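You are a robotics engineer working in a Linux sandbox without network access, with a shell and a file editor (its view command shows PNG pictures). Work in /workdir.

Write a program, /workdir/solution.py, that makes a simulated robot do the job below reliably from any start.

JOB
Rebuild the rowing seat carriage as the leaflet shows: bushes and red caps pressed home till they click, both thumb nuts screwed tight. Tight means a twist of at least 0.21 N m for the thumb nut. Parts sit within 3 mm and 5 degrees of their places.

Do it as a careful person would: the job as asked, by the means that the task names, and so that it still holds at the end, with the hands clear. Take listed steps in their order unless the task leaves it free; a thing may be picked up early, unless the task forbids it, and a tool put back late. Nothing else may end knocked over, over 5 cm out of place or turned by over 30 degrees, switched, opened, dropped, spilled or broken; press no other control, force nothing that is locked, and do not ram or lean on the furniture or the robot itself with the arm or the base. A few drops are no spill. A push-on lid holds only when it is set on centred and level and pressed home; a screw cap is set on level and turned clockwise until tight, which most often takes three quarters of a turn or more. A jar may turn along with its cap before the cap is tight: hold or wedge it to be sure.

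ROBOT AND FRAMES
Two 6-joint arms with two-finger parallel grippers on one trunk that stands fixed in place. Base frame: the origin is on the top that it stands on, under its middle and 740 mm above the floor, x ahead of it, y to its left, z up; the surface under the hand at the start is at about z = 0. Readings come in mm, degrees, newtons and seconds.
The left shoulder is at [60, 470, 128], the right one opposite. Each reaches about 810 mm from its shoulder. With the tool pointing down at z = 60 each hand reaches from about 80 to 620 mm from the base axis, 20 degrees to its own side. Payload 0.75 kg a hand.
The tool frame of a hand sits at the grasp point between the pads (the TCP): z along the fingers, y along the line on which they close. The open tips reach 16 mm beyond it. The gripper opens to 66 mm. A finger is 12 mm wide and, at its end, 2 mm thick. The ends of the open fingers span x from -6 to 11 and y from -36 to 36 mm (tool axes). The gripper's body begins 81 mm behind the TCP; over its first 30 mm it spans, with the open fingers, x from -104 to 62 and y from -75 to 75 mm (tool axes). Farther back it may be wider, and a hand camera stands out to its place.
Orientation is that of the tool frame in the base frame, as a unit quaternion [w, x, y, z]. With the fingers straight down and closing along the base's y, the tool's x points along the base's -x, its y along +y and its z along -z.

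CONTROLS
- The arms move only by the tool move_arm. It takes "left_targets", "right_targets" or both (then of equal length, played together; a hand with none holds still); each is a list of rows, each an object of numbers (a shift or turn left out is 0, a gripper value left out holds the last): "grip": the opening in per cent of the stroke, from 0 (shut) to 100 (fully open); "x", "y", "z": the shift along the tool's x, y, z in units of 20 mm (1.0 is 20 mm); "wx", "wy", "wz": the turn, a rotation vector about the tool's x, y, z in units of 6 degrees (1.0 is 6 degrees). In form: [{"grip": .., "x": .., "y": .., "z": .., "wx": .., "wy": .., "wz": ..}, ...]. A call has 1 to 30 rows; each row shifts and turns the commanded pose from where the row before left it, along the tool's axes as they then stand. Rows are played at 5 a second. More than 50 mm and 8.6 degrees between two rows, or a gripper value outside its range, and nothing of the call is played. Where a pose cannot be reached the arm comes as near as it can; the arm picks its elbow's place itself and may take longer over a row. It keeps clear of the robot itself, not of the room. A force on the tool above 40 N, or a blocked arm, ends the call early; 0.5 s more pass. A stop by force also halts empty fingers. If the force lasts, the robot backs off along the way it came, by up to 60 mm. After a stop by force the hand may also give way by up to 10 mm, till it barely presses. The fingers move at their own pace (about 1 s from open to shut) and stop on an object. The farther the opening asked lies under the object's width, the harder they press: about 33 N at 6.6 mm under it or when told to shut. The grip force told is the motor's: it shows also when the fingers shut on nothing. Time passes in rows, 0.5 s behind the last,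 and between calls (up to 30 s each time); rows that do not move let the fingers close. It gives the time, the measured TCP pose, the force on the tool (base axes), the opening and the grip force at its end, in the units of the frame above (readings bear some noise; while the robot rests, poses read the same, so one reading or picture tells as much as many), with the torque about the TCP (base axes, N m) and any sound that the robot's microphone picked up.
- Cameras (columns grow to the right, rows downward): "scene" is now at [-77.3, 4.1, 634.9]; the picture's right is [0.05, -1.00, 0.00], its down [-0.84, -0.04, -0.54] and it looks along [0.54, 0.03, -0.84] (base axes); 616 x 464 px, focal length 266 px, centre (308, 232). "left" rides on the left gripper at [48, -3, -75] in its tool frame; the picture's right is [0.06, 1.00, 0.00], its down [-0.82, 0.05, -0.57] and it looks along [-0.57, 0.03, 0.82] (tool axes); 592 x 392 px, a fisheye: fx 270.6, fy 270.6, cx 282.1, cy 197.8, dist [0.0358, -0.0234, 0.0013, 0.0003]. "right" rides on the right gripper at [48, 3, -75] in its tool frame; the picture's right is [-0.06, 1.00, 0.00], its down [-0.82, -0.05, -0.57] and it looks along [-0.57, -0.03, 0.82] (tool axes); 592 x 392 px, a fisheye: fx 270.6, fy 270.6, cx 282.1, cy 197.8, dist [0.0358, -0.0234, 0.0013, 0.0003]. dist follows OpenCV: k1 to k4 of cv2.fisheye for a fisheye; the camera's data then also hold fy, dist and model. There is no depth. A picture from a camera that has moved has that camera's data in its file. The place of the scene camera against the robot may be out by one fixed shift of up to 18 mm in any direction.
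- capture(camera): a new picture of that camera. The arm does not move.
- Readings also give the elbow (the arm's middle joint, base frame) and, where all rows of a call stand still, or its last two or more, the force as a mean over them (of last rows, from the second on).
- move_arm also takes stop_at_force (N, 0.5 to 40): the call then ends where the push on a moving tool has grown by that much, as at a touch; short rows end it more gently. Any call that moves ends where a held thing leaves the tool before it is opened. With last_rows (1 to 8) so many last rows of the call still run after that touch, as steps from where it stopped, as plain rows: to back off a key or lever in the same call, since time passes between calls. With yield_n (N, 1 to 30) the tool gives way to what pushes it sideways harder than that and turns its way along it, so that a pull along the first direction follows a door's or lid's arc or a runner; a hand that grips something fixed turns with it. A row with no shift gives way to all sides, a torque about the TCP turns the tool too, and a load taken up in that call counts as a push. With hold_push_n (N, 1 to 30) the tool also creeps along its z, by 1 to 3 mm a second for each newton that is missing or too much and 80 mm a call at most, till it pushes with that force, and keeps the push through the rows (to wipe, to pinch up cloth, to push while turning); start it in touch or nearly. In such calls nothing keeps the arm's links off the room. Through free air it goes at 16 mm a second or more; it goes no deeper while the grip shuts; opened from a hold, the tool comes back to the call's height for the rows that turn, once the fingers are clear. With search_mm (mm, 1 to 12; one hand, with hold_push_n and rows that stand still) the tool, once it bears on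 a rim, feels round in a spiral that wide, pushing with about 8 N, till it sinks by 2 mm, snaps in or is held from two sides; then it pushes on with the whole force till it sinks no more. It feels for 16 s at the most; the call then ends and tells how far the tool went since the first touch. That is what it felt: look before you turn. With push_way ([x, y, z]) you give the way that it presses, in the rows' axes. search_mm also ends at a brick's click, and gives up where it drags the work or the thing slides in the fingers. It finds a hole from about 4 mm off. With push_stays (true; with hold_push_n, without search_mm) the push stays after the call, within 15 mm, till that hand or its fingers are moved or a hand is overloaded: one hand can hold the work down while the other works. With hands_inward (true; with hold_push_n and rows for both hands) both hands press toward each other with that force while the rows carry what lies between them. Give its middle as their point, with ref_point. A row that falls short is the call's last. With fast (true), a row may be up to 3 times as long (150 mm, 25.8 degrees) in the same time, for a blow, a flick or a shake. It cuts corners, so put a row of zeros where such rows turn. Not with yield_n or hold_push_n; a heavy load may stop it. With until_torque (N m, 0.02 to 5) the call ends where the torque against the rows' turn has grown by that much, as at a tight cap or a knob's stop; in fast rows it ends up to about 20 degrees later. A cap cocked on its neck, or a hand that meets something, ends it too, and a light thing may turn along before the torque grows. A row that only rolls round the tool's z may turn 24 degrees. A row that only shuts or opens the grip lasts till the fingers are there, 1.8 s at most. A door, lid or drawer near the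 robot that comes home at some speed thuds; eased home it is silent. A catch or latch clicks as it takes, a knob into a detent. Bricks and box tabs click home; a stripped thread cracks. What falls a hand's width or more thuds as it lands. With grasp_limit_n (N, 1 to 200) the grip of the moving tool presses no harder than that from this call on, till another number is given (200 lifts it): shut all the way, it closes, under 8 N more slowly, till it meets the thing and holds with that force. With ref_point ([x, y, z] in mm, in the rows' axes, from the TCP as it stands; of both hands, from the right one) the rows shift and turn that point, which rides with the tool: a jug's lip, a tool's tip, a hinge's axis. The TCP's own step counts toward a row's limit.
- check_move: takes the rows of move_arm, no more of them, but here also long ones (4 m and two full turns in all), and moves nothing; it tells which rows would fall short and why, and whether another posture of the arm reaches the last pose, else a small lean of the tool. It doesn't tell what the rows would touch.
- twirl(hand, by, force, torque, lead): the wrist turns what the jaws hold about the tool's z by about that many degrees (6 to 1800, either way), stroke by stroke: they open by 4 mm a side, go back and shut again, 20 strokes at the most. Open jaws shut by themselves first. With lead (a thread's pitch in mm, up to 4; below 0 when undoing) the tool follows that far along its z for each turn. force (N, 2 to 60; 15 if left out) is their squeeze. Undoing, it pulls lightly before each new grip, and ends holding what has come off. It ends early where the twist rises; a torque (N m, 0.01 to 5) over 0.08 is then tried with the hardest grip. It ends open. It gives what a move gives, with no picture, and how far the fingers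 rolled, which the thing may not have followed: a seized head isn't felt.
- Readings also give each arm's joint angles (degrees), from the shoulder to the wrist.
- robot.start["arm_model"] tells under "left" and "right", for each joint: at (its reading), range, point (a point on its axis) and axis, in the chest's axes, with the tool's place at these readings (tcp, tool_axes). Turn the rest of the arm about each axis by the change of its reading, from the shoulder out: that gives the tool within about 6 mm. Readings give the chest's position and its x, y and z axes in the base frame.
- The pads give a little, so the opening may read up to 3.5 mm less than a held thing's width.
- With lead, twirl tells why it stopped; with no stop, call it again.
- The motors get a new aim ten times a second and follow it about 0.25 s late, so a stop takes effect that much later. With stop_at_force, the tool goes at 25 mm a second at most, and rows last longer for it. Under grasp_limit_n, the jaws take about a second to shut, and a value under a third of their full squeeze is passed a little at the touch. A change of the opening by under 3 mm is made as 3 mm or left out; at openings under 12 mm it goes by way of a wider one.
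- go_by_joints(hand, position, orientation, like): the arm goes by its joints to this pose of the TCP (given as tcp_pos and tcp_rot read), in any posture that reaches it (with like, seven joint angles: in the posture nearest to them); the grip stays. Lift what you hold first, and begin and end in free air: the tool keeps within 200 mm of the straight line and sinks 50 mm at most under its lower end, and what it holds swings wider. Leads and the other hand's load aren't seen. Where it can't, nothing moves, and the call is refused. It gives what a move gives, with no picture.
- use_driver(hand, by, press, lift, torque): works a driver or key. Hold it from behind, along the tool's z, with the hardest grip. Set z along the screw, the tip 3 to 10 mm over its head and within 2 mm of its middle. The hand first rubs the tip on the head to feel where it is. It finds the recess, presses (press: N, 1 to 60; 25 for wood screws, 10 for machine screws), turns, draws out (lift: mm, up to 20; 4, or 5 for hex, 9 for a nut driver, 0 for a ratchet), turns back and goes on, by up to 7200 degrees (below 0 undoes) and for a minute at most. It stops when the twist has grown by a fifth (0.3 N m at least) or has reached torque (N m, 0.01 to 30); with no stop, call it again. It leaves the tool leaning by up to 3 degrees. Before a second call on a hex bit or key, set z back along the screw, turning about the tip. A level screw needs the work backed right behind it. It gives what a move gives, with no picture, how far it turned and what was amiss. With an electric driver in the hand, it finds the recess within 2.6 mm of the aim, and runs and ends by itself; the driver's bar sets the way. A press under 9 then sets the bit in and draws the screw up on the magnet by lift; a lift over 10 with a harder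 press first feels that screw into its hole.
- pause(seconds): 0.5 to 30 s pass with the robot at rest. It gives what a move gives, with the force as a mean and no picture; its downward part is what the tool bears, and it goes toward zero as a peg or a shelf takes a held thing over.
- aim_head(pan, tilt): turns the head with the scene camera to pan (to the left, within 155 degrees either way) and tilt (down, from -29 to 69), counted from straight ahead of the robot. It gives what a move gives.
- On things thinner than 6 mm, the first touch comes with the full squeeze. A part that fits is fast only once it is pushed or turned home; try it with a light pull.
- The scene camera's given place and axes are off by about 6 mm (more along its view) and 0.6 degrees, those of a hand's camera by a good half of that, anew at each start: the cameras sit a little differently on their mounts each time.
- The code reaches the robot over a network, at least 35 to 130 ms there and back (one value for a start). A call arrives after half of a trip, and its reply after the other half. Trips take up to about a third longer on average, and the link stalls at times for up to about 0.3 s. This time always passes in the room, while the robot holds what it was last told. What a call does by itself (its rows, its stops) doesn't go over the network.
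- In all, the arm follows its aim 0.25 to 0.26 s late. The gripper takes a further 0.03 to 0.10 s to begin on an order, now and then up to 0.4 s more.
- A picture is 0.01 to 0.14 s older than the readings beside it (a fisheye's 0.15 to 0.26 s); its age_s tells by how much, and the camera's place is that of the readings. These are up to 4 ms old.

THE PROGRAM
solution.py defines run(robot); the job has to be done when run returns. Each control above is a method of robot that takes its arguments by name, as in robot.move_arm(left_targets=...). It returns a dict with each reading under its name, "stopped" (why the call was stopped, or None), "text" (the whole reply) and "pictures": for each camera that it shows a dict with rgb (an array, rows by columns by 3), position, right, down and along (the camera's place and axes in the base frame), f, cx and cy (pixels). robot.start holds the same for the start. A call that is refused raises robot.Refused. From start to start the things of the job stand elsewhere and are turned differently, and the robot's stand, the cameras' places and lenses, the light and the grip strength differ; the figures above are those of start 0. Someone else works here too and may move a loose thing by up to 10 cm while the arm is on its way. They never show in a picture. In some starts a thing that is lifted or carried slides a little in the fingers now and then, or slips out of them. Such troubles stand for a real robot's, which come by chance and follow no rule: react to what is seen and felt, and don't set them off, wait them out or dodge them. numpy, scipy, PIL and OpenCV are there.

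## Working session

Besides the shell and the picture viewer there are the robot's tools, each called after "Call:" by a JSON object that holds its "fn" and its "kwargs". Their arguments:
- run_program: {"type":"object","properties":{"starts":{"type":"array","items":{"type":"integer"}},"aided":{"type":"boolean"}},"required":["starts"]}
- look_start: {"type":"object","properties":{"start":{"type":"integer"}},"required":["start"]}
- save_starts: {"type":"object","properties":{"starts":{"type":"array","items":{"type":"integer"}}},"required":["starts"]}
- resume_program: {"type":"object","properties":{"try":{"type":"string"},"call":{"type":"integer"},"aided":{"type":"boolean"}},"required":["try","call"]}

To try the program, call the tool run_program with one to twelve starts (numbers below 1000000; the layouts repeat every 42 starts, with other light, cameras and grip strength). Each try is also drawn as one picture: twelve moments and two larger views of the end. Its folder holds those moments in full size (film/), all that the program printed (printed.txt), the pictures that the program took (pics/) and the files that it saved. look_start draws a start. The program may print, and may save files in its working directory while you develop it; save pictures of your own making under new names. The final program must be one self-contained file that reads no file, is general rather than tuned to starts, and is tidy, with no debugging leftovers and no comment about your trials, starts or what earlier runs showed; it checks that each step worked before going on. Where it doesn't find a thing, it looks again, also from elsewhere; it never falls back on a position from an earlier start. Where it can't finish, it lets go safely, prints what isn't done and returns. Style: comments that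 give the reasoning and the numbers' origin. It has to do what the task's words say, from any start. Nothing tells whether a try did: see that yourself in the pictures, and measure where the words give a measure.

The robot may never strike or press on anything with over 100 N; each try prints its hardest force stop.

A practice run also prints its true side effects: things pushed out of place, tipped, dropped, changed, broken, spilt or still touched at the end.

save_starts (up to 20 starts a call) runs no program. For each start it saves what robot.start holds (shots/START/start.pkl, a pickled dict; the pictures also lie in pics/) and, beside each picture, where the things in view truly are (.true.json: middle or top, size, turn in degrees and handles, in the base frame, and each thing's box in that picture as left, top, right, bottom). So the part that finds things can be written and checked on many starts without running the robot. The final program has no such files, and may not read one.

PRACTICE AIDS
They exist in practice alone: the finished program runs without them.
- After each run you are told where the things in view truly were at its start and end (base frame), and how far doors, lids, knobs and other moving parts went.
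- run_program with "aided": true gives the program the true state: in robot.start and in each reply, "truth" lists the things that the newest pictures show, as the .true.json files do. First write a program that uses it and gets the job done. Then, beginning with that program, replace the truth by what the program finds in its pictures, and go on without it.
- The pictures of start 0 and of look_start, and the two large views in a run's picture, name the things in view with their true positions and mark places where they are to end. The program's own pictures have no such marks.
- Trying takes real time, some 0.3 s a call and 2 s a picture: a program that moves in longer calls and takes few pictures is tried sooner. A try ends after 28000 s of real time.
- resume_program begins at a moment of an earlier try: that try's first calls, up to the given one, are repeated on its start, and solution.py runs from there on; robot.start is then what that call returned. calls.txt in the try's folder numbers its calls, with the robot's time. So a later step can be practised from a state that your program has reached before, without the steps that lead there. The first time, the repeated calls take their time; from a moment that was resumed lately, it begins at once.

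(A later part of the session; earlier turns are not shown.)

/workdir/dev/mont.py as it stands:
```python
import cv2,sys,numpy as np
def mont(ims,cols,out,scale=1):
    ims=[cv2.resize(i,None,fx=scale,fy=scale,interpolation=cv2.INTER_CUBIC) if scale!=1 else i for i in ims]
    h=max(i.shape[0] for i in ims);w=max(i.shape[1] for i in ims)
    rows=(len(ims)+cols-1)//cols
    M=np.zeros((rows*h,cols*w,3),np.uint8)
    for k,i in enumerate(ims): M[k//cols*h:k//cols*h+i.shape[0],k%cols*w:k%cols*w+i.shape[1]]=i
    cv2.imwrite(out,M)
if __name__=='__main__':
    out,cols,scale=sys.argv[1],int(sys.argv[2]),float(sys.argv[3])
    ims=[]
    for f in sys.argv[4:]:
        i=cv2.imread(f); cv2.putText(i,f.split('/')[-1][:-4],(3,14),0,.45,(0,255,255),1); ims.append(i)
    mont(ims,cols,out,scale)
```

View /workdir/tmp/b.png

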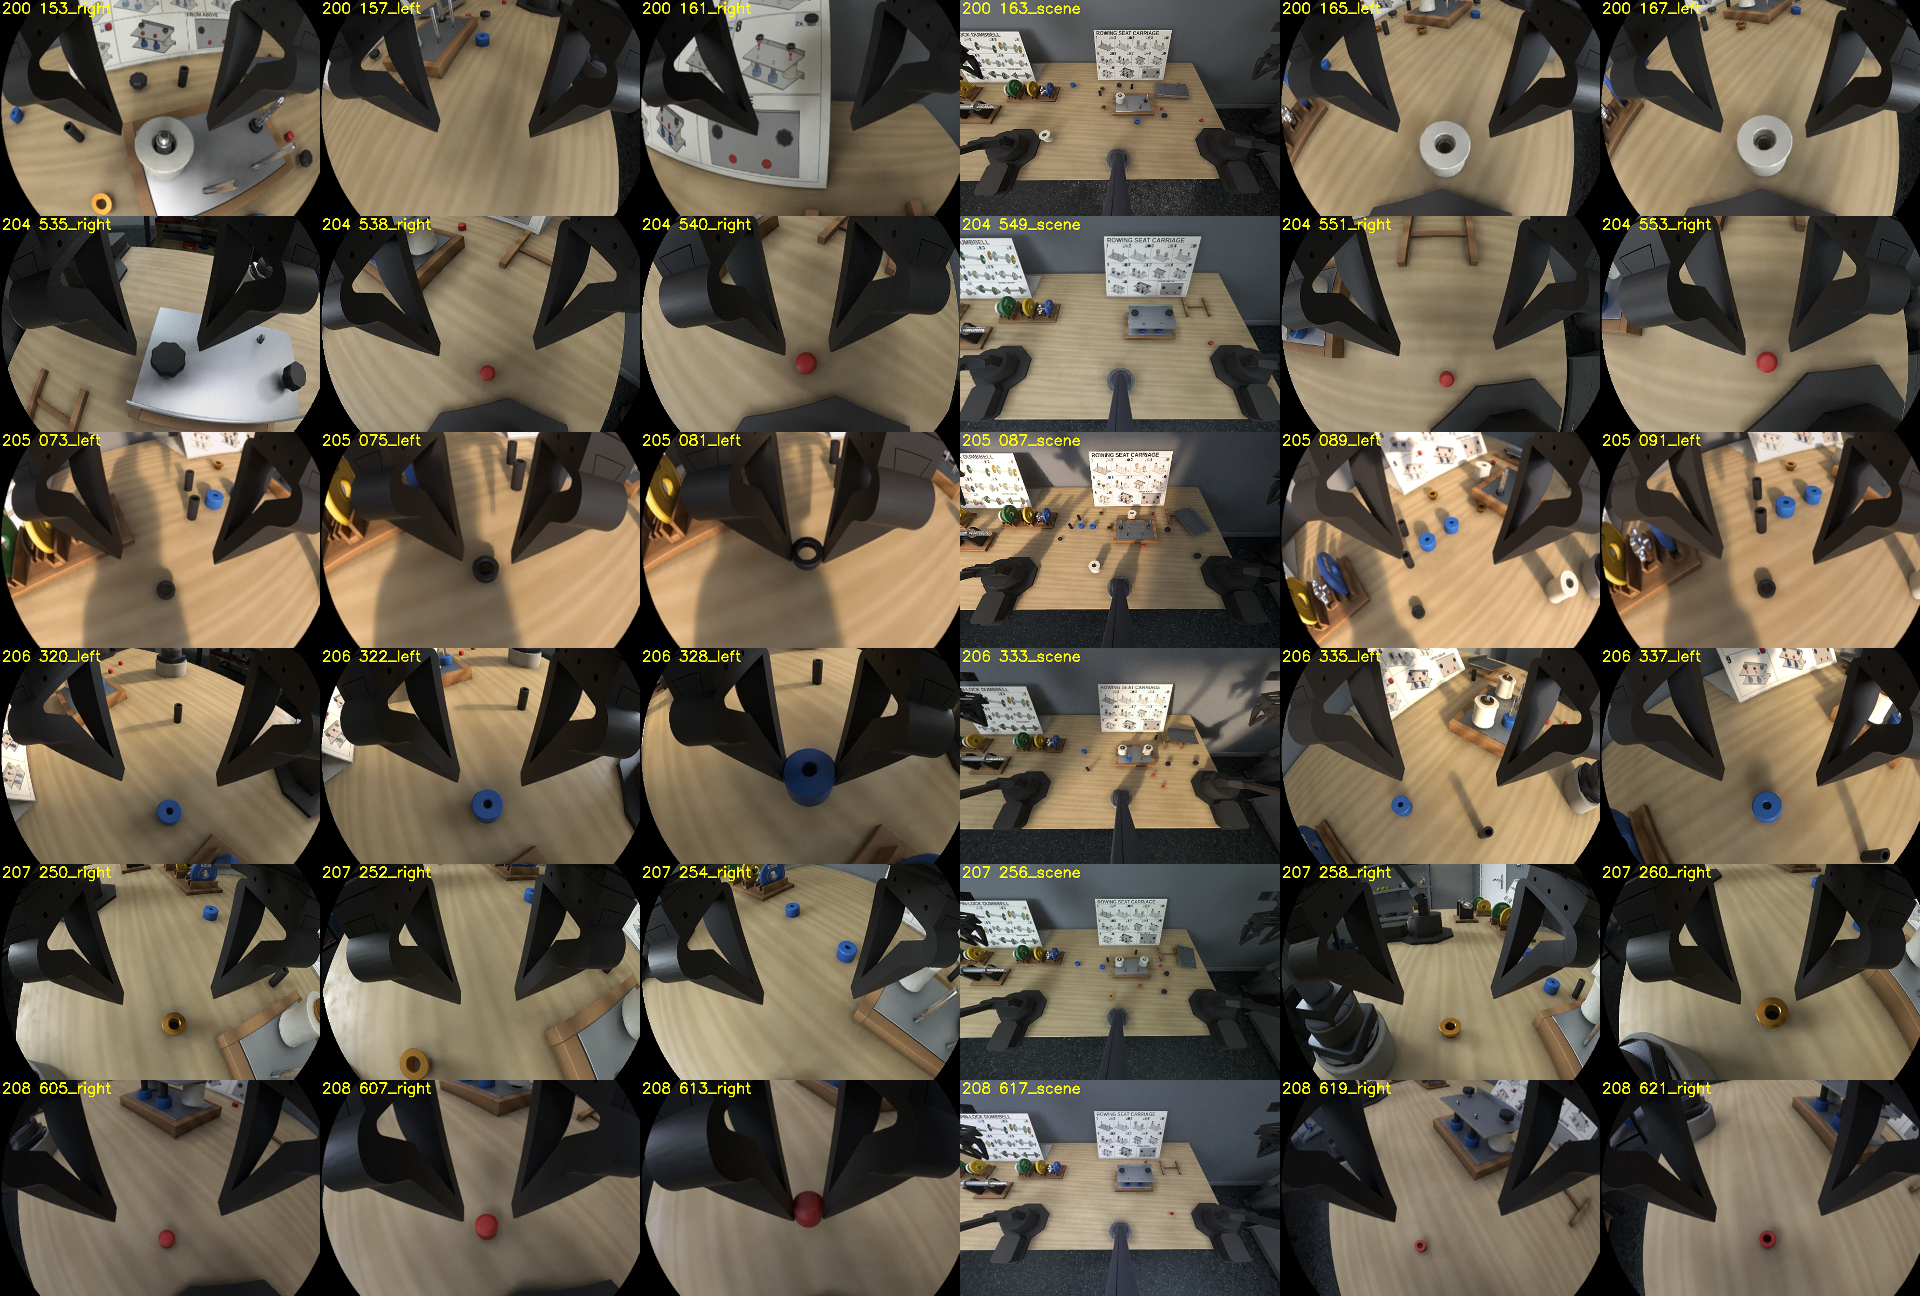

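View /workdir/tmp/a.png

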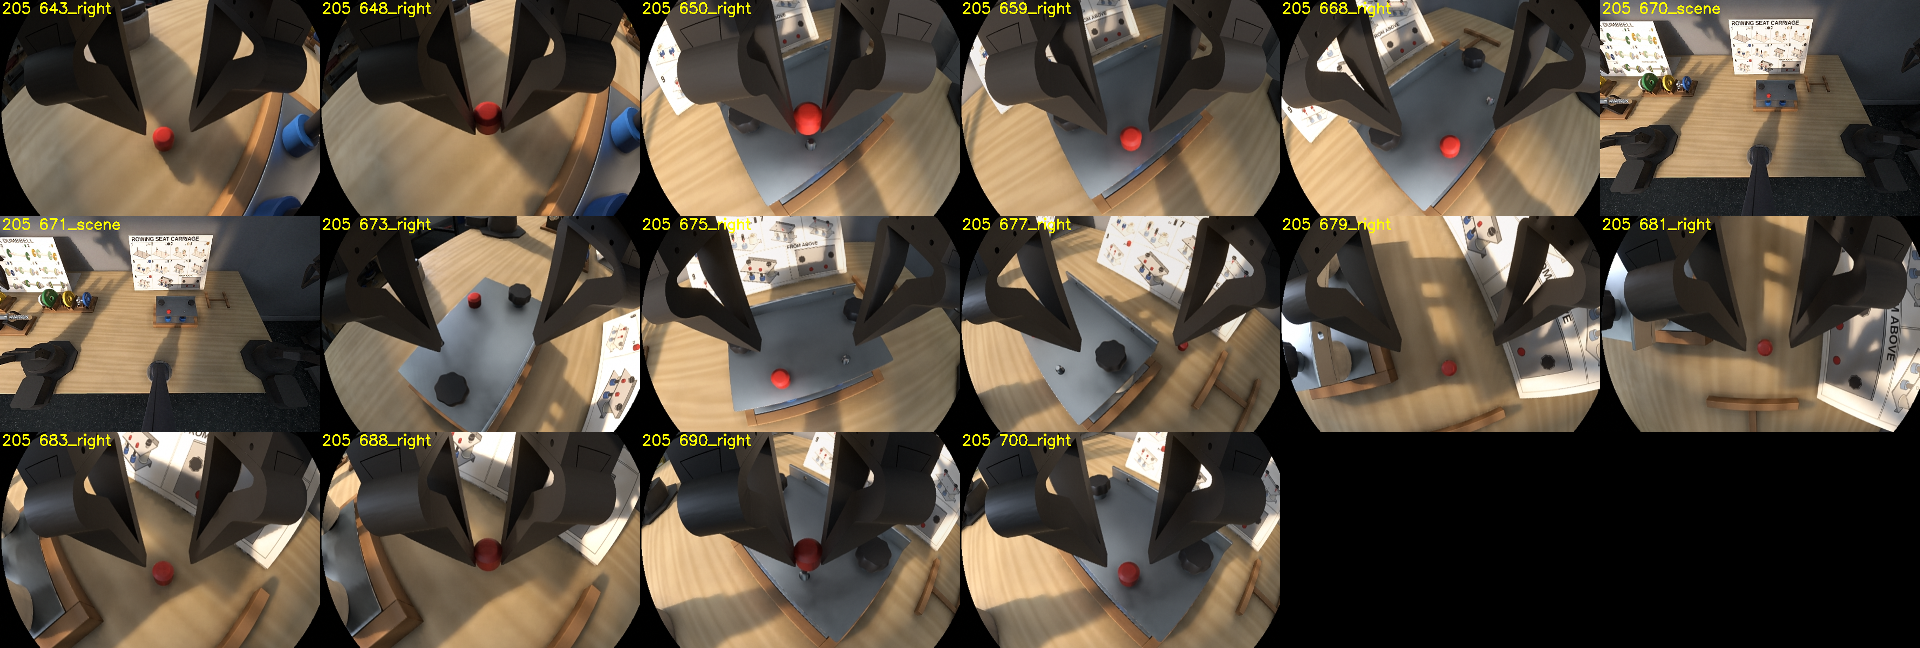

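```bash
cd /workdir && python3 - <<'E'
import glob,os,re
plate={200:440,201:452,202:459,203:470,204:387,205:462,206:462,207:453,208:461,209:409,235:424,237:428}
for s,p in plate.items():
    ns=sorted((int(os.path.basename(f).split('_')[0]),os.path.basename(f).split('_')[1][0]) for f in glob.glob(f'runs/038_start{s}/pics/*.png'))
    a=[n for n in ns if n[0]>p]
    # long gaps between pictures are the screwing of a nut
    gaps=[i for i in range(1,len(a)) if a[i][0]-a[i-1][0]>28]
    print(s,len(a),'pictures before each screwing:',[g-h for g,h in zip(gaps,[0]+gaps)],'rest',len(a)-gaps[-1],''.join(c for n,c in a))
E
```

```text
200 26 pictures before each screwing: [5, 10] rest 11 rrrrrrrrrrrrrrrrrrrrrrrrrr
201 23 pictures before each screwing: [5, 6] rest 12 rrrrrrrrrrrrrrrrrrrrrrr
202 22 pictures before each screwing: [5, 6] rest 11 rrrrrrrrrrrrrrrrrrrrrr
203 22 pictures before each screwing: [5, 6] rest 11 rrrrrrrrrrrrrrrrrrrrrr
204 30 pictures before each screwing: [6, 6] rest 18 rrrrrrrrrrrrrrrsrrrrrrrrrrrrrr
205 36 pictures before each screwing: [9, 5] rest 22 rrrrrrrrrrrrrrrrrrrrrrrrrssrrrrrrrrr
206 23 pictures before each screwing: [5, 6] rest 12 rrrrrrrrrrrrrrrrrrrrrrr
207 20 pictures before each screwing: [5, 5] rest 10 rrrrrrrrrrrrrrrrrrrr
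208 41 pictures before each screwing: [5, 10] rest 26 rrrrrrrrrrrrrrrrrrrsrrrrrrrrrrrrrrrrrrrrr
209 22 pictures before each screwing: [5, 6] rest 11 rrrrrrrrrrrrrrrrrrrrrr
235 20 pictures before each screwing: [5, 5] rest 10 rrrrrrrrrrrrrrrrrrrr
237 19 pictures before each screwing: [5, 5] rest 9 rrrrrrrrrrrrrrrrrrr
```

```bash
cd /workdir && python3 - <<'E'
import glob,os,sys,cv2
sys.path.insert(0,'dev')
from mont import mont
ims=[]
for s,p,a,b in ((200,440,6,15),(205,462,0,9),(208,461,6,15)):
    fs=sorted(glob.glob(f'runs/038_start{s}/pics/*.png'),key=lambda f:int(os.path.basename(f).split('_')[0]))
    fs=[f for f in fs if int(os.path.basename(f).split('_')[0])>p][a:b]
    for f in fs:
        im=cv2.imread(f)[::-1,::-1][:,80:520].copy(); cv2.putText(im,f'{s} '+os.path.basename(f)[:3],(3,30),0,1.1,(0,255,255),2); ims.append(im)
mont(ims,9,'/workdir/tmp/a.png',0.49)
E
```

```text
(no output)
```

View /workdir/tmp/a.png

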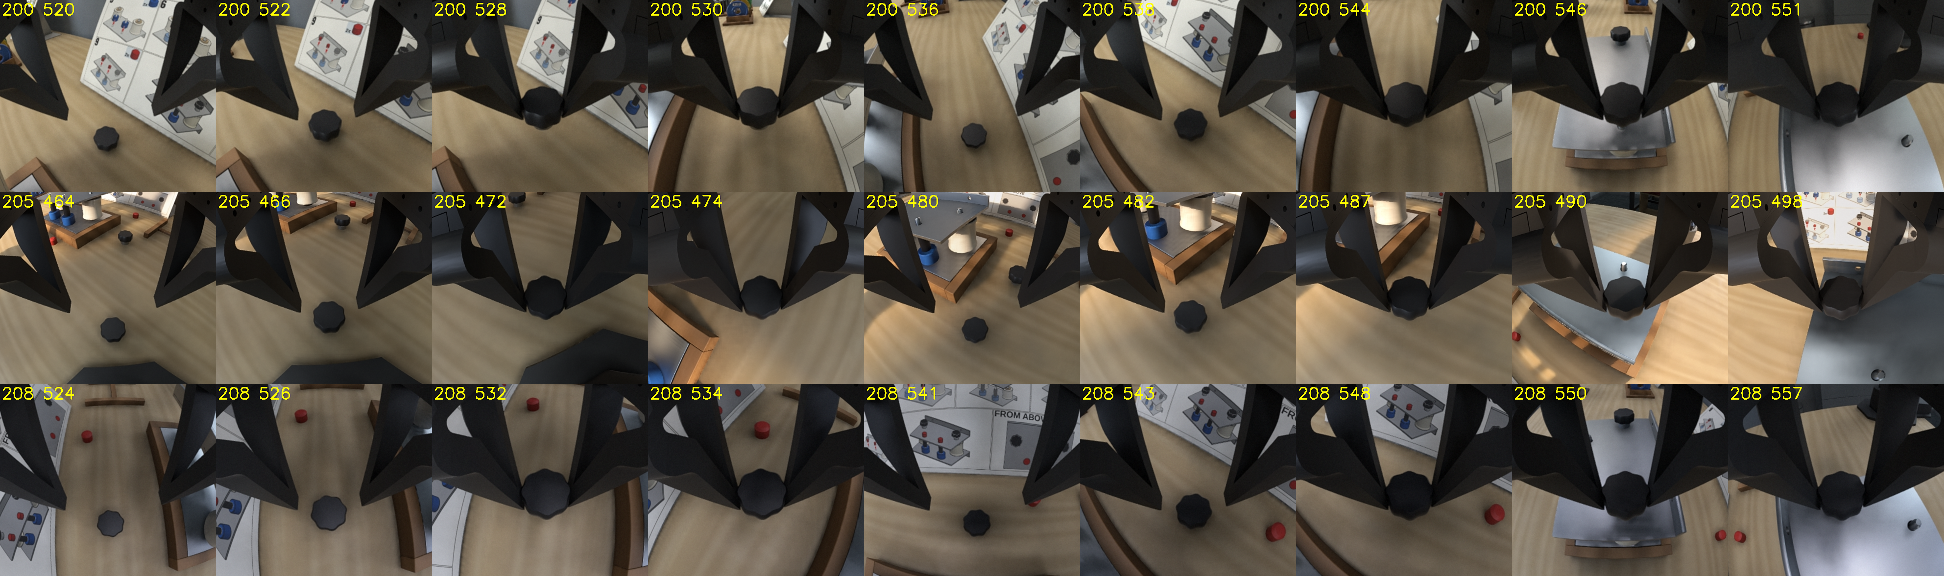

